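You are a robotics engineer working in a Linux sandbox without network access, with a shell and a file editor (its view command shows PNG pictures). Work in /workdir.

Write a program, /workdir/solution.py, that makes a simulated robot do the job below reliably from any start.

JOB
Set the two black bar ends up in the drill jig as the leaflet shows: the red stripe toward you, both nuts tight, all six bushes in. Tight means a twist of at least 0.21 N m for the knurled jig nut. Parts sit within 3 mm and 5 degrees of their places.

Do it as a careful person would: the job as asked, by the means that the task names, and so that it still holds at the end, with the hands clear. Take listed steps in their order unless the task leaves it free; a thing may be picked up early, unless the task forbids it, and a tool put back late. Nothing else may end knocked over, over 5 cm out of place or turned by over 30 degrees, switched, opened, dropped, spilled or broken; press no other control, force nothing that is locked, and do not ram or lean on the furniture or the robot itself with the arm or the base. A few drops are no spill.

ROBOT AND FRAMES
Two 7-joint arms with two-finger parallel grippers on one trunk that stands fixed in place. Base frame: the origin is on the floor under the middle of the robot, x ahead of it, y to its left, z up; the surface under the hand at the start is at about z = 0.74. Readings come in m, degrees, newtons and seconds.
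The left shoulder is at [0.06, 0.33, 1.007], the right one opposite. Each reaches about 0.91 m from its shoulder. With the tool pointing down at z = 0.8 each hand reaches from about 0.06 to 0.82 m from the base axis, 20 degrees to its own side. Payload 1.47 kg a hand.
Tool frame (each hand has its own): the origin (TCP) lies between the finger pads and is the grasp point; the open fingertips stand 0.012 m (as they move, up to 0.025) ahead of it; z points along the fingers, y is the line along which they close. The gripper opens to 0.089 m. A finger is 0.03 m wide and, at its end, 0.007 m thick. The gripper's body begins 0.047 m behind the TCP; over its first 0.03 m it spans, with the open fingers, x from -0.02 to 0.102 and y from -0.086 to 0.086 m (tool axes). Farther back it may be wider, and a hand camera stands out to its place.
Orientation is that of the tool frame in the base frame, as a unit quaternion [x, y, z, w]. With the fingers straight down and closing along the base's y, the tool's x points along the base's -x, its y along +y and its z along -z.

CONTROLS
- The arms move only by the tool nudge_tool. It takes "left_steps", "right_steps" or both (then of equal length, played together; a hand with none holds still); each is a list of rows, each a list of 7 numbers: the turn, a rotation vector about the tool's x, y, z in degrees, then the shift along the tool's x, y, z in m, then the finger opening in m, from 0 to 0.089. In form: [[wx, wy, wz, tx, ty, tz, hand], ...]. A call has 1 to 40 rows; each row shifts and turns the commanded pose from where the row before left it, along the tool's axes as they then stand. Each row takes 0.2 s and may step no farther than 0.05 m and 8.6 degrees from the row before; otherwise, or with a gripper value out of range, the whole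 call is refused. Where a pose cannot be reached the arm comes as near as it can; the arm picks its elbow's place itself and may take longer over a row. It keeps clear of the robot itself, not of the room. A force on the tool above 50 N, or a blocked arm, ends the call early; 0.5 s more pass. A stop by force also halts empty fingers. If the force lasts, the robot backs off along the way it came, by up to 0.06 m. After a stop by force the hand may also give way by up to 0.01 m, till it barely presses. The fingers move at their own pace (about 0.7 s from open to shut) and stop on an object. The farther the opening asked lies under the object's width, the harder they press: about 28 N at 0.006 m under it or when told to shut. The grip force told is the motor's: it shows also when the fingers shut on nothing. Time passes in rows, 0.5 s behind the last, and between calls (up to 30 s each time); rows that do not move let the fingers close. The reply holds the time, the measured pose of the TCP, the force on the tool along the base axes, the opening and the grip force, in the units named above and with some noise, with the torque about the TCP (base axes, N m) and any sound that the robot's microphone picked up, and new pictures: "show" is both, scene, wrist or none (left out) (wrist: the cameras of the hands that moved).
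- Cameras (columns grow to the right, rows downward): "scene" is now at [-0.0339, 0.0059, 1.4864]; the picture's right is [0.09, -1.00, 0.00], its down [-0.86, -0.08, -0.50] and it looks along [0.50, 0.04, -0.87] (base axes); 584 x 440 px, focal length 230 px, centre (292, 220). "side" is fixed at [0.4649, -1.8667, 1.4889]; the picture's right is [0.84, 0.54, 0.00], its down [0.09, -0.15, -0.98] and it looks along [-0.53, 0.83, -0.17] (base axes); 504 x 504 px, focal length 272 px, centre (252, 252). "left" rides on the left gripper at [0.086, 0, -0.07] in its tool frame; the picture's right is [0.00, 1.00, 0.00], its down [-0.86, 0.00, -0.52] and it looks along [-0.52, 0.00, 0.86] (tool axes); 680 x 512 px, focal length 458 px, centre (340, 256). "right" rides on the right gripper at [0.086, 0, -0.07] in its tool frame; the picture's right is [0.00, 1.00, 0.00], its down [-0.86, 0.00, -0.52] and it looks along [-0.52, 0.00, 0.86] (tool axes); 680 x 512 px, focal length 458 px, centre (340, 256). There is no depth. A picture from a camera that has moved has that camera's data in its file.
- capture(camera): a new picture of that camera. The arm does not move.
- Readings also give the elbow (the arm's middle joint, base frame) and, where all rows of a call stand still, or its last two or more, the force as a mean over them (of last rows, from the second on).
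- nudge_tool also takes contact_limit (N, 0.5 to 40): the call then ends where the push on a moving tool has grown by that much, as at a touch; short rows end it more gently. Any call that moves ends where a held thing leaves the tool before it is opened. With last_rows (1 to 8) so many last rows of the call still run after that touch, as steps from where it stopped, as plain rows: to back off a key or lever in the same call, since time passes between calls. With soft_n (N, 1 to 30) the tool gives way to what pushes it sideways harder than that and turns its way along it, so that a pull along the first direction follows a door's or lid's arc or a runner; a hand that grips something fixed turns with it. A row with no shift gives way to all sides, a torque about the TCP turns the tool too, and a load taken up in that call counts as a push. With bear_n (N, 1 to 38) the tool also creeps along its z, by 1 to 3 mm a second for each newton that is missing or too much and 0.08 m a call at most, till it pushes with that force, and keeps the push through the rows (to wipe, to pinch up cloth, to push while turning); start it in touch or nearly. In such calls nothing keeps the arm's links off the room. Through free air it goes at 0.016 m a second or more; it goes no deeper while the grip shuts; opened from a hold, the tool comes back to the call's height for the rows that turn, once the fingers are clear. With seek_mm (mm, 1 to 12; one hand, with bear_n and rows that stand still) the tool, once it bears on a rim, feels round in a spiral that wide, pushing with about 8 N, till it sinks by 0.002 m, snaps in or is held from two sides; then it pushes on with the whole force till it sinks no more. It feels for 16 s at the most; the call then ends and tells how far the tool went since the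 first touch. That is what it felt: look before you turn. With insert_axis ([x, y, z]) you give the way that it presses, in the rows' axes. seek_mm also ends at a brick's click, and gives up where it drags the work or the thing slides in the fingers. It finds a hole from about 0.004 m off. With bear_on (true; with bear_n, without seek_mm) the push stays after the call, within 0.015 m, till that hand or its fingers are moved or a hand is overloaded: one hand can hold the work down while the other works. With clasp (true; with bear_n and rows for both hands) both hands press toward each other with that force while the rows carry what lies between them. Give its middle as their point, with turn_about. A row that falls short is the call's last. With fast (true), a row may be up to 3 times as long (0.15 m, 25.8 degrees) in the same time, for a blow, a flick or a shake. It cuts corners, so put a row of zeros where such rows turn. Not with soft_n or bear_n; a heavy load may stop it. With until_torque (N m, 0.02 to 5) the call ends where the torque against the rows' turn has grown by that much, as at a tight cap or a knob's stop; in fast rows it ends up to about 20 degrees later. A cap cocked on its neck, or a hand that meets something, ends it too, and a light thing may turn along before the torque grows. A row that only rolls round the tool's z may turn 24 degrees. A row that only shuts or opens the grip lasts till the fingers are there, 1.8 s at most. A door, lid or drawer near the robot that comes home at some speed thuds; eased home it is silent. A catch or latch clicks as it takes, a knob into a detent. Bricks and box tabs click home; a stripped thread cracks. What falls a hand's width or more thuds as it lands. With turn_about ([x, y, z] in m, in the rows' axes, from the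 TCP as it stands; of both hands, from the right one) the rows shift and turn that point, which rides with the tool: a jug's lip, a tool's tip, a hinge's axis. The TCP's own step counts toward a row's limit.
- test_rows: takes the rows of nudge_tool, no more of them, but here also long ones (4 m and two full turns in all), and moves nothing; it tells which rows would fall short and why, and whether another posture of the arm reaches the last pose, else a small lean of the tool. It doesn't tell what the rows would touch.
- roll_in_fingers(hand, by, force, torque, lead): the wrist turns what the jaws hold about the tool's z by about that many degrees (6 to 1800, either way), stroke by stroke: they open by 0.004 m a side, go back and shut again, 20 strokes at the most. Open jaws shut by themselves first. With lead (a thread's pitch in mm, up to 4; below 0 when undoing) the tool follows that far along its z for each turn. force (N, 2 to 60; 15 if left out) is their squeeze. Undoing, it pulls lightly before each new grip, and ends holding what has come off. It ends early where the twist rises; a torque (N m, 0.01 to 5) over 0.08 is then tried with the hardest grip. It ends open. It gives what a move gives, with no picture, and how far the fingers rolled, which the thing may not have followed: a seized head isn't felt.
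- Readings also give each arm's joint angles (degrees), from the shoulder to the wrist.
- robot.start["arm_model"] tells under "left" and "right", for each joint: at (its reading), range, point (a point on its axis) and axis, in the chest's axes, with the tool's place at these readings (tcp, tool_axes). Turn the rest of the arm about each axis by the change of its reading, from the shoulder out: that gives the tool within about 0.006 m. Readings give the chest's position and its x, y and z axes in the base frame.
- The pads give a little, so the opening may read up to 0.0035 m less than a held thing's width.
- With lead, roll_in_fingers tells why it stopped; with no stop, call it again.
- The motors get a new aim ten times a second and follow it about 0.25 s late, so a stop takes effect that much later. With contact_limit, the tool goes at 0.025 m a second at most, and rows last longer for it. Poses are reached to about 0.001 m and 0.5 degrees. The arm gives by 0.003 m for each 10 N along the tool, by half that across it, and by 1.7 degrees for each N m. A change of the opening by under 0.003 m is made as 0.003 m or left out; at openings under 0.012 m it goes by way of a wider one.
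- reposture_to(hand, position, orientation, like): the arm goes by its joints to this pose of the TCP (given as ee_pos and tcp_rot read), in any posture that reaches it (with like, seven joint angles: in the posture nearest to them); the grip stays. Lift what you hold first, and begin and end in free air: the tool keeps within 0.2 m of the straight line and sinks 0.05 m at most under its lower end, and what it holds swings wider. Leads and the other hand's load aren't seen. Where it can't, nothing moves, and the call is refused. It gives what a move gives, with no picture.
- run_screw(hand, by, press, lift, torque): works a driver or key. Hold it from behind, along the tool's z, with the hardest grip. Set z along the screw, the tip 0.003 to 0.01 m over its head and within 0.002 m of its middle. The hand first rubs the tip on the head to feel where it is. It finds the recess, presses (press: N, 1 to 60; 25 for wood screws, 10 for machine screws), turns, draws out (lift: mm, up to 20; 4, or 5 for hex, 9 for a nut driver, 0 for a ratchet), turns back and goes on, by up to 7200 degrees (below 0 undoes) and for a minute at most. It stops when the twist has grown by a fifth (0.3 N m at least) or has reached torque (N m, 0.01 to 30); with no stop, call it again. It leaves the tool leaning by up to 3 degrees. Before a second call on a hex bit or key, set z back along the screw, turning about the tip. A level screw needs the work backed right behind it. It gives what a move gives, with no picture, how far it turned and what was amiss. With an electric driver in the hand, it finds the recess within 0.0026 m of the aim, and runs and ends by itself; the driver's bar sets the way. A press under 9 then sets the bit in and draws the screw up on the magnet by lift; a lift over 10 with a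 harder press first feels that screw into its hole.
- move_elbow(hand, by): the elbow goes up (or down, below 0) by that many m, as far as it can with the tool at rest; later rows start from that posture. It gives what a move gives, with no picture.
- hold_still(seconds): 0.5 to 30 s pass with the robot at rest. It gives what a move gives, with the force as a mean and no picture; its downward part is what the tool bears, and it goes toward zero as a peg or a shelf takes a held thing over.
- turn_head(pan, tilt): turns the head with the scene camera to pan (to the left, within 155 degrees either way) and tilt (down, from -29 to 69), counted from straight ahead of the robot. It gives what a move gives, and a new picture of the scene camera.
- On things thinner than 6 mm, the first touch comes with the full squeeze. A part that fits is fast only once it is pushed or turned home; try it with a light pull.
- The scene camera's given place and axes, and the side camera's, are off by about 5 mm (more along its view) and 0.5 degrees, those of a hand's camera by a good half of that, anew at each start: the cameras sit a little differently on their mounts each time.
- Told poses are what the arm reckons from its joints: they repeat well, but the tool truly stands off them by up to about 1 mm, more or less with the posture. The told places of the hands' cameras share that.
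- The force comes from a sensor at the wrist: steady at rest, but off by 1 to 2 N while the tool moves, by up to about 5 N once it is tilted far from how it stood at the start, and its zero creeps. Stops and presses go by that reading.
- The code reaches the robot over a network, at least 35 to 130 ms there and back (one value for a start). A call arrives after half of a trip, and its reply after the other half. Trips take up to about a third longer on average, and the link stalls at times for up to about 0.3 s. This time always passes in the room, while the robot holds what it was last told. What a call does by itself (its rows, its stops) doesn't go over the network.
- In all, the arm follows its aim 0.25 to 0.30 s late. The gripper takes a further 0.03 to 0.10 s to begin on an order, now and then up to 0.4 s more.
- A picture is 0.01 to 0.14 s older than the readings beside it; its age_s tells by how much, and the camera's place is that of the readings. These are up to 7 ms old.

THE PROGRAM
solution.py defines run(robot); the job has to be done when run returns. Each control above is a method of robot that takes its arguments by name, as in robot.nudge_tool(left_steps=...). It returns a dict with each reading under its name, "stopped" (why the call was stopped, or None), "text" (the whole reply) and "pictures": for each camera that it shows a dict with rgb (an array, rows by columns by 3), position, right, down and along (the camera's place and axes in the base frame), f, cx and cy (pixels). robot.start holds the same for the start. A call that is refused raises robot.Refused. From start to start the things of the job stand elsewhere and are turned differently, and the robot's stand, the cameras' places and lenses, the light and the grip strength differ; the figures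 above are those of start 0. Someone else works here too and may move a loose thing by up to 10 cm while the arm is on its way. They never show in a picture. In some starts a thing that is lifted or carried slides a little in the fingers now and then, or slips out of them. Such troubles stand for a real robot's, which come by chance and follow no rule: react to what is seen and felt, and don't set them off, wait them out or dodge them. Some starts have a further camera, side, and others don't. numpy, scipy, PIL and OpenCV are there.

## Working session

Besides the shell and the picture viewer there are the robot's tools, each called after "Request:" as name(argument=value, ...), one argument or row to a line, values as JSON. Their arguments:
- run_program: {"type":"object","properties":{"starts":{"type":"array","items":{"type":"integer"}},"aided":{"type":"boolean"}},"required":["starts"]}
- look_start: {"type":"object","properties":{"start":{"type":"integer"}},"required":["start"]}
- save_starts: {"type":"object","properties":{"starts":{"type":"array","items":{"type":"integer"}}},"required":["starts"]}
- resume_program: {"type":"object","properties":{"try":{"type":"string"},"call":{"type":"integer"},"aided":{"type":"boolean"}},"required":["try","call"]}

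Start 0 reads:
time: 0.0
left_ee_pos: [0.4616, 0.4111, 1.1119]
left_tcp_rot: [0.0, 1.0, 0.0, 0.001]
left_force: [0.0, 0.0, 0.0]
left_ft_torque: [0.0, 0.0, 0.0]
left_width: 0.0888
left_gripper_force: 0.1
left_joint angles: [-78.5, -24.6, 52.4, 105.8, 19.3, 89.7, 151.0]
left_elbow: [0.0819, 0.231, 1.2869]
right_ee_pos: [0.4627, 0.0109, 1.0707]
right_tcp_rot: [-0.001, 1.0, 0.0, 0.0]
right_force: [0.0, 0.0, 0.0]
right_ft_torque: [0.0, 0.0, 0.0]
right_width: 0.0888
right_gripper_force: 0.2
right_joint angles: [32.0, 9.9, 9.3, 87.9, -1.6, 82.3, -138.7]
right_elbow: [0.142, -0.269, 1.2871]
chest position: [-0.0, 0.0001, 1.0069]
chest axes: [[1.0, 0.0004, 0.0], [-0.0004, 1.0, 0.0], [0.0, 0.0, 1.0]]
head pan, tilt: [5.0, 60.1]
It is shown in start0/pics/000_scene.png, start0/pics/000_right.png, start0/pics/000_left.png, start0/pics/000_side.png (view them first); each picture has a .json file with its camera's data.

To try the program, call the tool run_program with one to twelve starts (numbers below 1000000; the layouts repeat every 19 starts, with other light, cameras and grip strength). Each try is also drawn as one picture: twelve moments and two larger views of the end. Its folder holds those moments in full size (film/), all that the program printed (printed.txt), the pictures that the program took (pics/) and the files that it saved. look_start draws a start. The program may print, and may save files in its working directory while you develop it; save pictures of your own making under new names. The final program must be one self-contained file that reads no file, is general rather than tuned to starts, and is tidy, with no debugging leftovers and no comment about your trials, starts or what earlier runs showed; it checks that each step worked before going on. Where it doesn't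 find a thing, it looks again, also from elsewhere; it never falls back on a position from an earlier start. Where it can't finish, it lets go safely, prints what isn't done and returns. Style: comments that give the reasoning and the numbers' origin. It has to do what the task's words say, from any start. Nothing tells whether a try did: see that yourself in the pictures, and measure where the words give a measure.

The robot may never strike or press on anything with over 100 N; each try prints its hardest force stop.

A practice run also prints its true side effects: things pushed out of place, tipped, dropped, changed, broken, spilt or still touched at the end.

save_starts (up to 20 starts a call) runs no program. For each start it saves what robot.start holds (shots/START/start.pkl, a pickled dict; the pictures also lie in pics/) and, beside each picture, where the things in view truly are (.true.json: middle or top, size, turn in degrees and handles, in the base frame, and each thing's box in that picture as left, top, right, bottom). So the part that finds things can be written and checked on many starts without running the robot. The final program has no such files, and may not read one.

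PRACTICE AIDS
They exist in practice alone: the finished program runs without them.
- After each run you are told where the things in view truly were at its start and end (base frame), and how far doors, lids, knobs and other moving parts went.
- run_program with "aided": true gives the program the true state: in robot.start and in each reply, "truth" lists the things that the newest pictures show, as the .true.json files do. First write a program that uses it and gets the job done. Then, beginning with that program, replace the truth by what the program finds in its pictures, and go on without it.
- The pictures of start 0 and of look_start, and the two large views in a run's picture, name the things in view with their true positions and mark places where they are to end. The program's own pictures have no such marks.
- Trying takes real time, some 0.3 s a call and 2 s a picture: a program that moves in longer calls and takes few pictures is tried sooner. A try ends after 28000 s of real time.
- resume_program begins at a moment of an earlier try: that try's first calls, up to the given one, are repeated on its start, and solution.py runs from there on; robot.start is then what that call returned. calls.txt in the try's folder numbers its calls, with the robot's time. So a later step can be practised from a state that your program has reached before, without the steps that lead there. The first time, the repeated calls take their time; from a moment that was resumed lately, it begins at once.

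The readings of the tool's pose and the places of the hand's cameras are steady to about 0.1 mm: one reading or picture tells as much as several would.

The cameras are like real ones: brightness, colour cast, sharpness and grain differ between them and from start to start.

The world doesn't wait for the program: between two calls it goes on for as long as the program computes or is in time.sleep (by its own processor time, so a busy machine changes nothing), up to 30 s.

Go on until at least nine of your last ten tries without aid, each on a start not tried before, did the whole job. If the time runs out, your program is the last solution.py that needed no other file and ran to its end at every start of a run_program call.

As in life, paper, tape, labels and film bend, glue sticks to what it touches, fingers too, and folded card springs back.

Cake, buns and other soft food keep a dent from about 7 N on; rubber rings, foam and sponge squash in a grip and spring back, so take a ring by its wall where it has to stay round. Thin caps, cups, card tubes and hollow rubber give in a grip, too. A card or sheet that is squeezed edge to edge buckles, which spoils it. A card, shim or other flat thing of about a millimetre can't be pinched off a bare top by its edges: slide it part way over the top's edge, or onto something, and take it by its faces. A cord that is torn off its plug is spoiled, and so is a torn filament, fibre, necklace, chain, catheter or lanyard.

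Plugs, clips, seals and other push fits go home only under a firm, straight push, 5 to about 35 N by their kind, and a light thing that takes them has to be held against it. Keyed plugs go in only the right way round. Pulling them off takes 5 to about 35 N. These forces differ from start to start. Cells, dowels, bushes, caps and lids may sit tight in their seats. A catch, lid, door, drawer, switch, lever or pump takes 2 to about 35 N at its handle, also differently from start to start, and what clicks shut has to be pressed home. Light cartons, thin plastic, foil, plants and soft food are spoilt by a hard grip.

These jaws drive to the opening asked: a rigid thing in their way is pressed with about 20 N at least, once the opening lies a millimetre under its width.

```bash
cd /workdir; ls -laR . | head -60; for f in start0/pics/*.json; do echo $f; cat $f; echo; done; nproc; free -g
```

```text
.:
total 16
drwxr-xr-x  4 agent agent 4096 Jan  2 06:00 .
drwxr-xr-x 22 root  root  4096 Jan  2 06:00 ..
drwxr-xr-x  2 agent agent 4096 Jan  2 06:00 pics
drwxr-xr-x  3 agent agent 4096 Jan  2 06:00 start0

./pics:
total 8
drwxr-xr-x 2 agent agent 4096 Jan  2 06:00 .
drwxr-xr-x 4 agent agent 4096 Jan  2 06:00 ..

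./start0:
total 12
drwxr-xr-x 3 agent agent 4096 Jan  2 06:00 .
drwxr-xr-x 4 agent agent 4096 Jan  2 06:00 ..
drwxr-xr-x 2 agent agent 4096 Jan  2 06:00 pics

./start0/pics:
total 1620
drwxr-xr-x 2 agent agent   4096 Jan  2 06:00 .
drwxr-xr-x 3 agent agent   4096 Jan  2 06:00 ..
-rw-r--r-- 1 agent agent    197 Jan  1  1970 000_left.json
-rw-r--r-- 1 agent agent 411746 Jan  1  1970 000_left.png
-rw-r--r-- 1 agent agent    197 Jan  1  1970 000_right.json
-rw-r--r-- 1 agent agent 483347 Jan  1  1970 000_right.png
-rw-r--r-- 1 agent agent    198 Jan  1  1970 000_scene.json
-rw-r--r-- 1 agent agent 392252 Jan  1  1970 000_scene.png
-rw-r--r-- 1 agent agent    197 Jan  1  1970 000_side.json
-rw-r--r-- 1 agent agent 338145 Jan  1  1970 000_side.png
start0/pics/000_left.json
{"position": [0.3752, 0.4099, 1.1823], "right": [0.0005, 1.0, -0.0003], "down": [0.8552, -0.0003, 0.5184], "along": [0.5184, -0.0006, -0.8552], "f": 457.6, "cx": 340.0, "cy": 256.0, "age_s": 0.022}
start0/pics/000_right.json
{"position": [0.3759, 0.0102, 1.1413], "right": [-0.0011, 1.0, -0.0012], "down": [0.8558, 0.0016, 0.5174], "along": [0.5174, -0.0005, -0.8558], "f": 457.6, "cx": 340.0, "cy": 256.0, "age_s": 0.042}
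start0/pics/000_scene.json
{"position": [-0.0339, 0.0059, 1.4864], "right": [0.087, -0.9962, 0.0], "down": [-0.8635, -0.0754, -0.4987], "along": [0.4968, 0.0434, -0.8668], "f": 230.0, "cx": 292.0, "cy": 220.0, "age_s": 0.052}
start0/pics/000_side.json
{"position": [0.4649, -1.8667, 1.4889], "right": [0.8406, 0.5417, 0.0], "down": [0.0938, -0.1456, -0.9849], "along": [-0.5335, 0.8279, -0.1732], "f": 272.2, "cx": 252.0, "cy": 252.0, "age_s": 0.02}
2
               total        used        free      shared  buff/cache   available
Mem:               3           0           3           0           0           3
Swap:              0           0           0
```

View /workdir/start0/pics/000_scene.png

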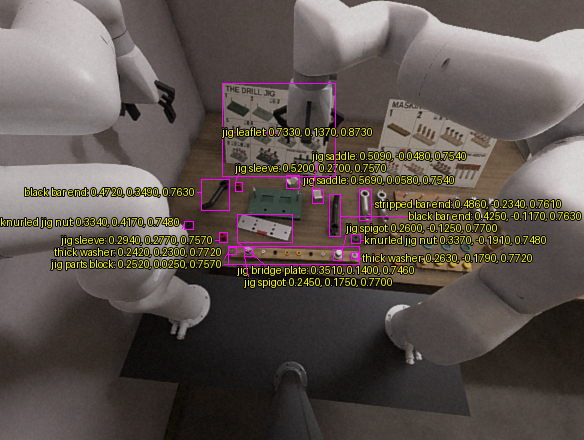

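View /workdir/start0/pics/000_right.png

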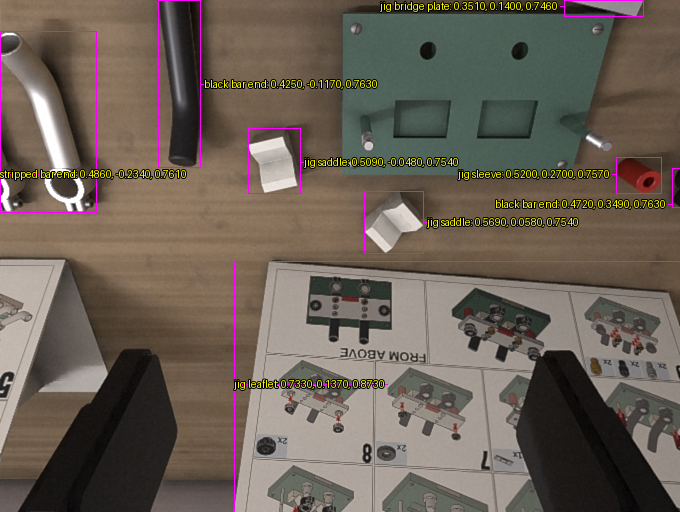

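View /workdir/start0/pics/000_left.png

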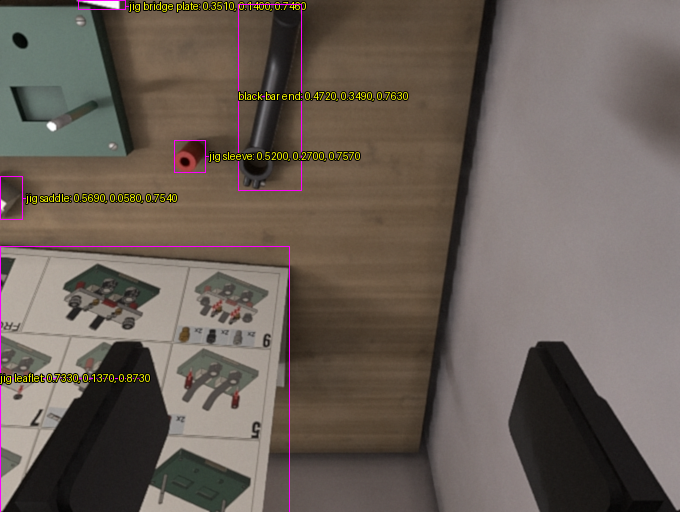

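View /workdir/start0/pics/000_side.png

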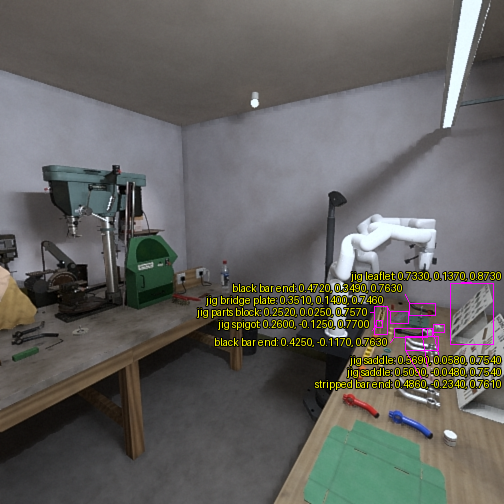

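Request:
save_starts(
  starts=[0,1,2,3,4,5,6,7,8,9,10,11,12,13,14,15,16,17,18],
)

```text
shots/0: start.pkl, pics/000_scene.true.json, pics/000_right.true.json, pics/000_left.true.json, pics/000_side.true.json
shots/1: start.pkl, pics/000_scene.true.json, pics/000_right.true.json, pics/000_left.true.json, pics/000_side.true.json
shots/2: start.pkl, pics/000_scene.true.json, pics/000_right.true.json, pics/000_left.true.json, pics/000_side.true.json
shots/3: start.pkl, pics/000_scene.true.json, pics/000_right.true.json, pics/000_left.true.json, pics/000_side.true.json
shots/4: start.pkl, pics/000_scene.true.json, pics/000_right.true.json, pics/000_left.true.json, pics/000_side.true.json
shots/5: start.pkl, pics/000_scene.true.json, pics/000_right.true.json, pics/000_left.true.json, pics/000_side.true.json
shots/6: start.pkl, pics/000_scene.true.json, pics/000_right.true.json, pics/000_left.true.json, pics/000_side.true.json
shots/7: start.pkl, pics/000_scene.true.json, pics/000_right.true.json, pics/000_left.true.json, pics/000_side.true.json
shots/8: start.pkl, pics/000_scene.true.json, pics/000_right.true.json, pics/000_left.true.json, pics/000_side.true.json
shots/9: start.pkl, pics/000_scene.true.json, pics/000_right.true.json, pics/000_left.true.json, pics/000_side.true.json
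shots/10: start.pkl, pics/000_scene.true.json, pics/000_right.true.json, pics/000_left.true.json, pics/000_side.true.json
shots/11: start.pkl, pics/000_scene.true.json, pics/000_right.true.json, pics/000_left.true.json, pics/000_side.true.json
shots/12: start.pkl, pics/000_scene.true.json, pics/000_right.true.json, pics/000_left.true.json, pics/000_side.true.json
shots/13: start.pkl, pics/000_scene.true.json, pics/000_right.true.json, pics/000_left.true.json, pics/000_side.true.json
shots/14: start.pkl, pics/000_scene.true.json, pics/000_right.true.json, pics/000_left.true.json, pics/000_side.true.json
shots/15: start.pkl, pics/000_scene.true.json, pics/000_right.true.json, pics/000_left.true.json, pics/000_side.true.json
shots/16: start.pkl, pics/000_scene.true.json, pics/000_right.true.json, pics/000_left.true.json, pics/000_side.true.json
shots/17: start.pkl, pics/000_scene.true.json, pics/000_right.true.json, pics/000_left.true.json, pics/000_side.true.json
shots/18: start.pkl, pics/000_scene.true.json, pics/000_right.true.json, pics/000_left.true.json, pics/000_side.true.json
```

```bash
cd /workdir; ls -R shots/0; cat shots/0/pics/000_scene.true.json; echo; python3 -c "
import pickle
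s=pickle.load(open('shots/0/start.pkl','rb'))
for k,v in s.items():
    if k=='pictures':
        for c,p in v.items(): print(c,{a:(b if a!='rgb' else b.shape) for a,b in p.items()})
    else: print(k,':',v)
"; python3 -c "import sys,numpy,scipy,cv2,PIL;print(sys.version,numpy.__version__,scipy.__version__,cv2.__version__,PIL.__version__)"; pip list 2>/dev/null
```

```text
shots/0:
pics
start.pkl

shots/0/pics:
000_left.json
000_left.png
000_left.true.json
000_right.json
000_right.png
000_right.true.json
000_scene.json
000_scene.png
000_scene.true.json
000_side.json
000_side.png
000_side.true.json
{"time_s": 0.0, "things": [{"name": "jig bridge plate", "centre": [0.351, 0.14, 0.746], "size": [0.194, 0.056, 0.012], "yaw": -101.0, "tilt": 0, "foot_top_z": [0.74, 0.752], "box": [237, 214, 292, 242]}, {"name": "jig spigot", "centre": [0.245, 0.175, 0.77], "size": [0.03, 0.03, 0.048], "yaw": -87.0, "tilt": 0, "foot_top_z": [0.746, 0.794], "box": [244, 246, 253, 256]}, {"name": "jig saddle", "centre": [0.569, 0.058, 0.754], "size": [0.044, 0.03, 0.028], "yaw": 132.0, "tilt": 0, "foot_top_z": [0.74, 0.768], "box": [286, 175, 299, 188]}, {"name": "black bar end", "centre": [0.472, 0.349, 0.763], "size": [0.167, 0.033, 0.048], "yaw": 163.0, "tilt": 1, "foot_top_z": [0.738, 0.788], "box": [201, 179, 229, 210]}, {"name": "jig sleeve", "centre": [0.52, 0.27, 0.757], "size": [0.02, 0.02, 0.035], "yaw": -100.0, "tilt": 0, "foot_top_z": [0.74, 0.775], "box": [235, 182, 242, 191]}, {"name": "thick washer", "centre": [0.242, 0.23, 0.772], "size": [0.023, 0.023, 0.005], "yaw": -87.0, "tilt": 0, "foot_top_z": [0.77, 0.775], "box": [228, 247, 236, 254]}, {"name": "jig spigot", "centre": [0.26, -0.125, 0.77], "size": [0.03, 0.03, 0.048], "yaw": -87.0, "tilt": 0, "foot_top_z": [0.746, 0.794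], "box": [333, 249, 342, 260]}, {"name": "jig saddle", "centre": [0.509, -0.048, 0.754], "size": [0.044, 0.03, 0.028], "yaw": -167.0, "tilt": 0, "foot_top_z": [0.74, 0.768], "box": [312, 189, 323, 203]}, {"name": "black bar end", "centre": [0.425, -0.117, 0.763], "size": [0.167, 0.033, 0.048], "yaw": -3.0, "tilt": 1, "foot_top_z": [0.738, 0.788], "box": [329, 194, 340, 236]}, {"name": "jig sleeve", "centre": [0.294, 0.277, 0.757], "size": [0.02, 0.02, 0.035], "yaw": 162.0, "tilt": 0, "foot_top_z": [0.74, 0.775], "box": [219, 232, 227, 242]}, {"name": "thick washer", "centre": [0.263, -0.179, 0.772], "size": [0.023, 0.023, 0.005], "yaw": -87.0, "tilt": 0, "foot_top_z": [0.77, 0.775], "box": [351, 252, 358, 259]}, {"name": "knurled jig nut", "centre": [0.334, 0.417, 0.748], "size": [0.03, 0.03, 0.017], "yaw": -76.0, "tilt": 0, "foot_top_z": [0.74, 0.757], "box": [184, 221, 193, 229]}, {"name": "knurled jig nut", "centre": [0.337, -0.191, 0.748], "size": [0.03, 0.03, 0.017], "yaw": 20.0, "tilt": 0, "foot_top_z": [0.74, 0.757], "box": [351, 234, 360, 243]}, {"name": "jig parts block", "centre": [0.252, 0.025, 0.757], "size": [0.44, 0.036, 0.034], "yaw": -87.0, "tilt": 0, "foot_top_z": [0.74, 0.774], "box": [228, 246, 359, 264]}, {"name": "jig leaflet", "centre": [0.733, 0.137, 0.873], "size": [0.42, 0.193, 0.265], "yaw": -95.0, "tilt": 0, "foot_top_z": [0.74, 1.005], "box": [222, 83, 335, 176]}, {"name": "stripped bar end", "centre": [0.486, -0.234, 0.761], "size": [0.09, 0.033, 0.132], "yaw": -180.0, "tilt": 51, "foot_top_z": [0.685, 0.837], "box": [359, 189, 371, 220]}]}
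stopped : None
text : time: 0.0
left_ee_pos: [0.4616, 0.4111, 1.1119]
left_tcp_rot: [0.0, 1.0, 0.0, 0.001]
left_force: [0.0, 0.0, 0.0]
left_ft_torque: [0.0, 0.0, 0.0]
left_width: 0.0888
left_gripper_force: 0.1
left_joint angles: [-78.5, -24.6, 52.4, 105.8, 19.3, 89.7, 151.0]
left_elbow: [0.0819, 0.231, 1.2869]
right_ee_pos: [0.4627, 0.0109, 1.0707]
right_tcp_rot: [-0.001, 1.0, 0.0, 0.0]
right_force: [0.0, 0.0, 0.0]
right_ft_torque: [0.0, 0.0, 0.0]
right_width: 0.0888
right_gripper_force: 0.2
right_joint angles: [32.0, 9.9, 9.3, 87.9, -1.6, 82.3, -138.7]
right_elbow: [0.142, -0.269, 1.2871]
chest position: [-0.0, 0.0001, 1.0069]
chest axes: [[1.0, 0.0004, 0.0], [-0.0004, 1.0, 0.0], [0.0, 0.0, 1.0]]
head pan, tilt: [5.0, 60.1]
time : 0.0
left_ee_pos : [0.4616, 0.4111, 1.1119]
left_tcp_rot : [0.0, 1.0, 0.0, 0.001]
left_force : [0.0, 0.0, 0.0]
left_ft_torque : [0.0, 0.0, 0.0]
left_width : 0.0888
left_gripper_force : 0.1
left_joint angles : [-78.5, -24.6, 52.4, 105.8, 19.3, 89.7, 151.0]
left_elbow : [0.0819, 0.231, 1.2869]
right_ee_pos : [0.4627, 0.0109, 1.0707]
right_tcp_rot : [-0.001, 1.0, 0.0, 0.0]
right_force : [0.0, 0.0, 0.0]
right_ft_torque : [0.0, 0.0, 0.0]
right_width : 0.0888
right_gripper_force : 0.2
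right_joint angles : [32.0, 9.9, 9.3, 87.9, -1.6, 82.3, -138.7]
right_elbow : [0.142, -0.269, 1.2871]
chest position : [-0.0, 0.0001, 1.0069]
chest axes : [[1.0, 0.0004, 0.0], [-0.0004, 1.0, 0.0], [0.0, 0.0, 1.0]]
head pan, tilt : [5.0, 60.1]
scene {'position': array([-0.0339,  0.0059,  1.4864]), 'right': array([ 0.087 , -0.9962,  0.    ]), 'down': array([-0.8635, -0.0754, -0.4987]), 'along': array([ 0.4968,  0.0434, -0.8668]), 'f': 230.0, 'cx': 292.0, 'cy': 220.0, 'age_s': 0.052, 'rgb': (440, 584, 3)}
right {'position': array([0.3759, 0.0102, 1.1413]), 'right': array([-0.0011,  1.    , -0.0012]), 'down': array([0.8558, 0.0016, 0.5174]), 'along': array([ 5.174e-01, -5.000e-04, -8.558e-01]), 'f': 457.6, 'cx': 340.0, 'cy': 256.0, 'age_s': 0.042, 'rgb': (512, 680, 3)}
left {'position': array([0.3752, 0.4099, 1.1823]), 'right': array([ 5.e-04,  1.e+00, -3.e-04]), 'down': array([ 8.552e-01, -3.000e-04,  5.184e-01]), 'along': array([ 5.184e-01, -6.000e-04, -8.552e-01]), 'f': 457.6, 'cx': 340.0, 'cy': 256.0, 'age_s': 0.022, 'rgb': (512, 680, 3)}
side {'position': array([ 0.4649, -1.8667,  1.4889]), 'right': array([0.8406, 0.5417, 0.    ]), 'down': array([ 0.0938, -0.1456, -0.9849]), 'along': array([-0.5335,  0.8279, -0.1732]), 'f': 272.2, 'cx': 252.0, 'cy': 252.0, 'age_s': 0.02, 'rgb': (504, 504, 3)}
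arm_model : {'left': {'at': [-78.53, -24.6, 52.38, 105.85, 19.26, 89.69, 151.05], 'range': [[-175.0, 175.0], [-116.0, 118.0], [-175.0, 175.0], [-3.0, 181.0], [-175.0, 175.0], [-95.0, 178.0], [-175.0, 175.0]], 'point': [[0.06, 0.33, 0.0], [0.06, 0.33, 0.0], [0.0358, 0.2105, 0.2664], [0.0823, 0.2307, 0.2797], [0.3947, 0.374, 0.3516], [0.3947, 0.374, 0.3516], [0.4614, 0.4108, 0.2547]], 'axis': [[0.0, 0.0, -1.0], [-0.98, 0.1988, 0.0], [0.0828, 0.408, -0.9092], [-0.4551, 0.8271, 0.3297], [-0.8755, -0.4832, 0.0038], [-0.4832, 0.8755, -0.0001], [-0.0015, -0.0007, 1.0]], 'slides': [False, False, False, False, False, False, False], 'tcp': [0.4616, 0.4109, 0.1049], 'tool_axes': [[-1.0, 0.0009, -0.0015], [0.0009, 1.0, 0.0007], [0.0015, 0.0007, -1.0]]}, 'right': {'at': [31.98, 9.9, 9.3, 87.94, -1.61, 82.27, -138.68], 'range': [[-175.0, 175.0], [-116.0, 118.0], [-175.0, 175.0], [-3.0, 181.0], [-175.0, 175.0], [-95.0, 178.0], [-175.0, 175.0]], 'point': [[0.06, -0.33, 0.0], [0.06, -0.33, 0.0], [0.1027, -0.3033, 0.2886], [0.1415, -0.2691, 0.2797], [0.4055, -0.0395, 0.3105], [0.4055, -0.0395, 0.3105], [0.4626, 0.0107, 0.2135]], 'axis': [[0.0, 0.0, 1.0], [-0.5297, 0.8482, 0.0], [0.1459, 0.0911, 0.9851], [-0.6578, 0.7527, 0.0278], [0.7437, 0.6549, -0.1342], [-0.6609, 0.7505, 0.0], [0.0002, 0.0002, -1.0]], 'slides': [False, False, False, False, False, False, False], 'tcp': [0.4626, 0.0107, 0.0637], 'tool_axes': [[-1.0, -0.0008, -0.0002], [-0.0008, 1.0, 0.0002], [0.0002, 0.0002, -1.0]]}}
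3.13.15 (main, Aug  5 2026, 12:25:43) [GCC 15.3.0] 2.3.5 1.16.1 4.12.0 12.3.0
```

```bash
cd /workdir; mkdir -p v; cat > mont.py <<'E'
import sys, cv2, numpy as np
def mont(files,out,cols=3,scale=1.0,crop=None):
    ims=[]
    for f in files:
        im=cv2.imread(f) if isinstance(f,str) else f
        if crop: im=im[crop[1]:crop[3],crop[0]:crop[2]]
        im=cv2.resize(im,None,fx=scale,fy=scale,interpolation=cv2.INTER_CUBIC if scale>1 else cv2.INTER_AREA)
        if isinstance(f,str): cv2.putText(im,f[-28:],(3,12),0,0.4,(0,255,255),1)
        ims.append(im)
    h=max(i.shape[0] for i in ims); w=max(i.shape[1] for i in ims)
    rows=(len(ims)+cols-1)//cols
    M=np.zeros((rows*h,cols*w,3),np.uint8)
    for k,i in enumerate(ims):
        M[k//cols*h:k//cols*h+i.shape[0],k%cols*w:k%cols*w+i.shape[1]]=i
    cv2.imwrite(out,M)
if __name__=='__main__':
    mont(sys.argv[4:],sys.argv[1],int(sys.argv[2]),float(sys.argv[3]))
E
python3 -c "
from mont import *
mont([f'shots/{i}/pics/000_scene.png' for i in range(0,9)],'v/a.png',3,1.6,crop=(110,50,490,320))
mont([f'shots/{i}/pics/000_scene.png' for i in range(9,19)],'v/b.png',3,1.6,crop=(110,50,490,320))
"
python3 -c "
import json,pickle
for i in range(19):
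    s=pickle.load(open(f'shots/{i}/start.pkl','rb'))
    T={}
    for c in ['scene','left','right','side']:
        try: t=json.load(open(f'shots/{i}/pics/000_{c}.true.json'))['things']
        except: continue
        for x in t: T[(x['name'],tuple(x['centre']))]=x
    print('---',i,s['left_ee_pos'],s['right_ee_pos'],s['head pan, tilt'],list(s['pictures']),s['chest position'])
    d={}
    for (n,c),x in T.items(): d.setdefault(n,[]).append((c[0],c[1],c[2],x['yaw']))
    for n in sorted(d): print('  ',n,d[n])
" | head -150
```

```text
--- 0 [0.4616, 0.4111, 1.1119] [0.4627, 0.0109, 1.0707] [5.0, 60.1] ['scene', 'right', 'left', 'side'] [-0.0, 0.0001, 1.0069]
   black bar end [(0.472, 0.349, 0.763, 163.0), (0.425, -0.117, 0.763, -3.0)]
   jig bridge plate [(0.351, 0.14, 0.746, -101.0)]
   jig leaflet [(0.733, 0.137, 0.873, -95.0)]
   jig parts block [(0.252, 0.025, 0.757, -87.0)]
   jig saddle [(0.569, 0.058, 0.754, 132.0), (0.509, -0.048, 0.754, -167.0)]
   jig sleeve [(0.52, 0.27, 0.757, -100.0), (0.294, 0.277, 0.757, 162.0)]
   jig spigot [(0.245, 0.175, 0.77, -87.0), (0.26, -0.125, 0.77, -87.0)]
   knurled jig nut [(0.334, 0.417, 0.748, -76.0), (0.337, -0.191, 0.748, 20.0)]
   stripped bar end [(0.486, -0.234, 0.761, -180.0)]
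   thick washer [(0.242, 0.23, 0.772, -87.0), (0.263, -0.179, 0.772, -87.0)]
--- 1 [0.4527, 0.4462, 1.0476] [0.4625, 0.0028, 1.11] [10.4, 59.3] ['scene', 'right', 'left', 'side'] [-0.0001, -0.0, 1.0071]
   black bar end [(0.491, 0.427, 0.763, 20.0), (0.478, -0.094, 0.763, 2.0)]
   jig bridge plate [(0.339, 0.088, 0.746, -87.0)]
   jig leaflet [(0.743, 0.167, 0.873, -92.0)]
   jig saddle [(0.571, 0.064, 0.754, -120.0), (0.331, -0.108, 0.754, 63.0)]
   jig sleeve [(0.374, 0.349, 0.757, 151.0), (0.458, -0.011, 0.757, -145.0)]
   jig spigot [(0.266, 0.274, 0.77, -96.0), (0.236, -0.025, 0.77, -96.0)]
   knurled jig nut [(0.365, 0.284, 0.748, -74.0), (0.302, -0.189, 0.748, 82.0)]
   stripped bar end [(0.486, -0.234, 0.761, -180.0)]
   thick washer [(0.271, 0.329, 0.772, -96.0), (0.231, -0.079, 0.772, -96.0)]
   wooden spindle [(0.34, -0.24, 0.776, -90.0)]
--- 2 [0.3636, 0.2858, 1.0886] [0.482, -0.0863, 1.0711] [14.5, 54.0] ['scene', 'right', 'left', 'side'] [-0.0, 0.0001, 1.0071]
   black bar end [(0.607, 0.403, 0.763, 65.0), (0.541, -0.068, 0.763, 0.0)]
   jig bridge plate [(0.431, 0.17, 0.746, -103.0)]
   jig saddle [(0.441, 0.343, 0.754, 170.0), (0.607, 0.012, 0.754, -18.0)]
   jig sleeve [(0.684, 0.138, 0.757, -60.0), (0.382, -0.085, 0.757, -49.0)]
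   jig spigot [(0.337, 0.363, 0.77, -89.0), (0.34, 0.063, 0.77, -89.0)]
   large drill bush [(0.338, 0.233, 0.762, -89.0), (0.339, 0.193, 0.762, -89.0)]
   middle drill bush [(0.338, 0.273, 0.762, -89.0), (0.339, 0.153, 0.762, -89.0)]
   small drill bush [(0.337, 0.313, 0.762, -89.0)]
   thick washer [(0.336, 0.418, 0.772, -89.0), (0.34, 0.008, 0.772, -89.0)]
--- 3 [0.419, 0.1959, 1.0527] [0.4304, -0.1703, 1.0768] [10.9, 58.6] ['scene', 'right', 'left', 'side'] [-0.0, -0.0001, 1.007]
   black bar end [(0.429, 0.415, 0.763, -20.0), (0.542, -0.124, 0.763, 37.0)]
   jig bridge plate [(0.392, 0.112, 0.746, -90.0)]
   jig parts block [(0.316, 0.098, 0.757, -89.0)]
   jig saddle [(0.507, 0.269, 0.754, -132.0), (0.614, -0.008, 0.754, -163.0)]
   jig sleeve [(0.535, -0.028, 0.757, 137.0), (0.28, -0.148, 0.757, 0.0)]
   jig spigot [(0.314, 0.248, 0.77, -89.0), (0.319, -0.052, 0.77, -89.0)]
   knurled jig nut [(0.569, 0.257, 0.748, 63.0), (0.427, -0.12, 0.748, -170.0)]
   thick washer [(0.313, 0.303, 0.772, -89.0), (0.319, -0.107, 0.772, -89.0)]
   wooden spindle [(0.39, -0.24, 0.776, -90.0), (0.39, -0.305, 0.776, -90.0)]Traceback (most recent call last):
  File "<string>", line 10, in <module>
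    print('---',i,s['left_ee_pos'],s['right_ee_pos'],s['head pan, tilt'],list(s['pictures']),s['chest position'])
                                                     ~^^^^^^^^^^^^^^^^^^
KeyError: 'head pan, tilt'
```

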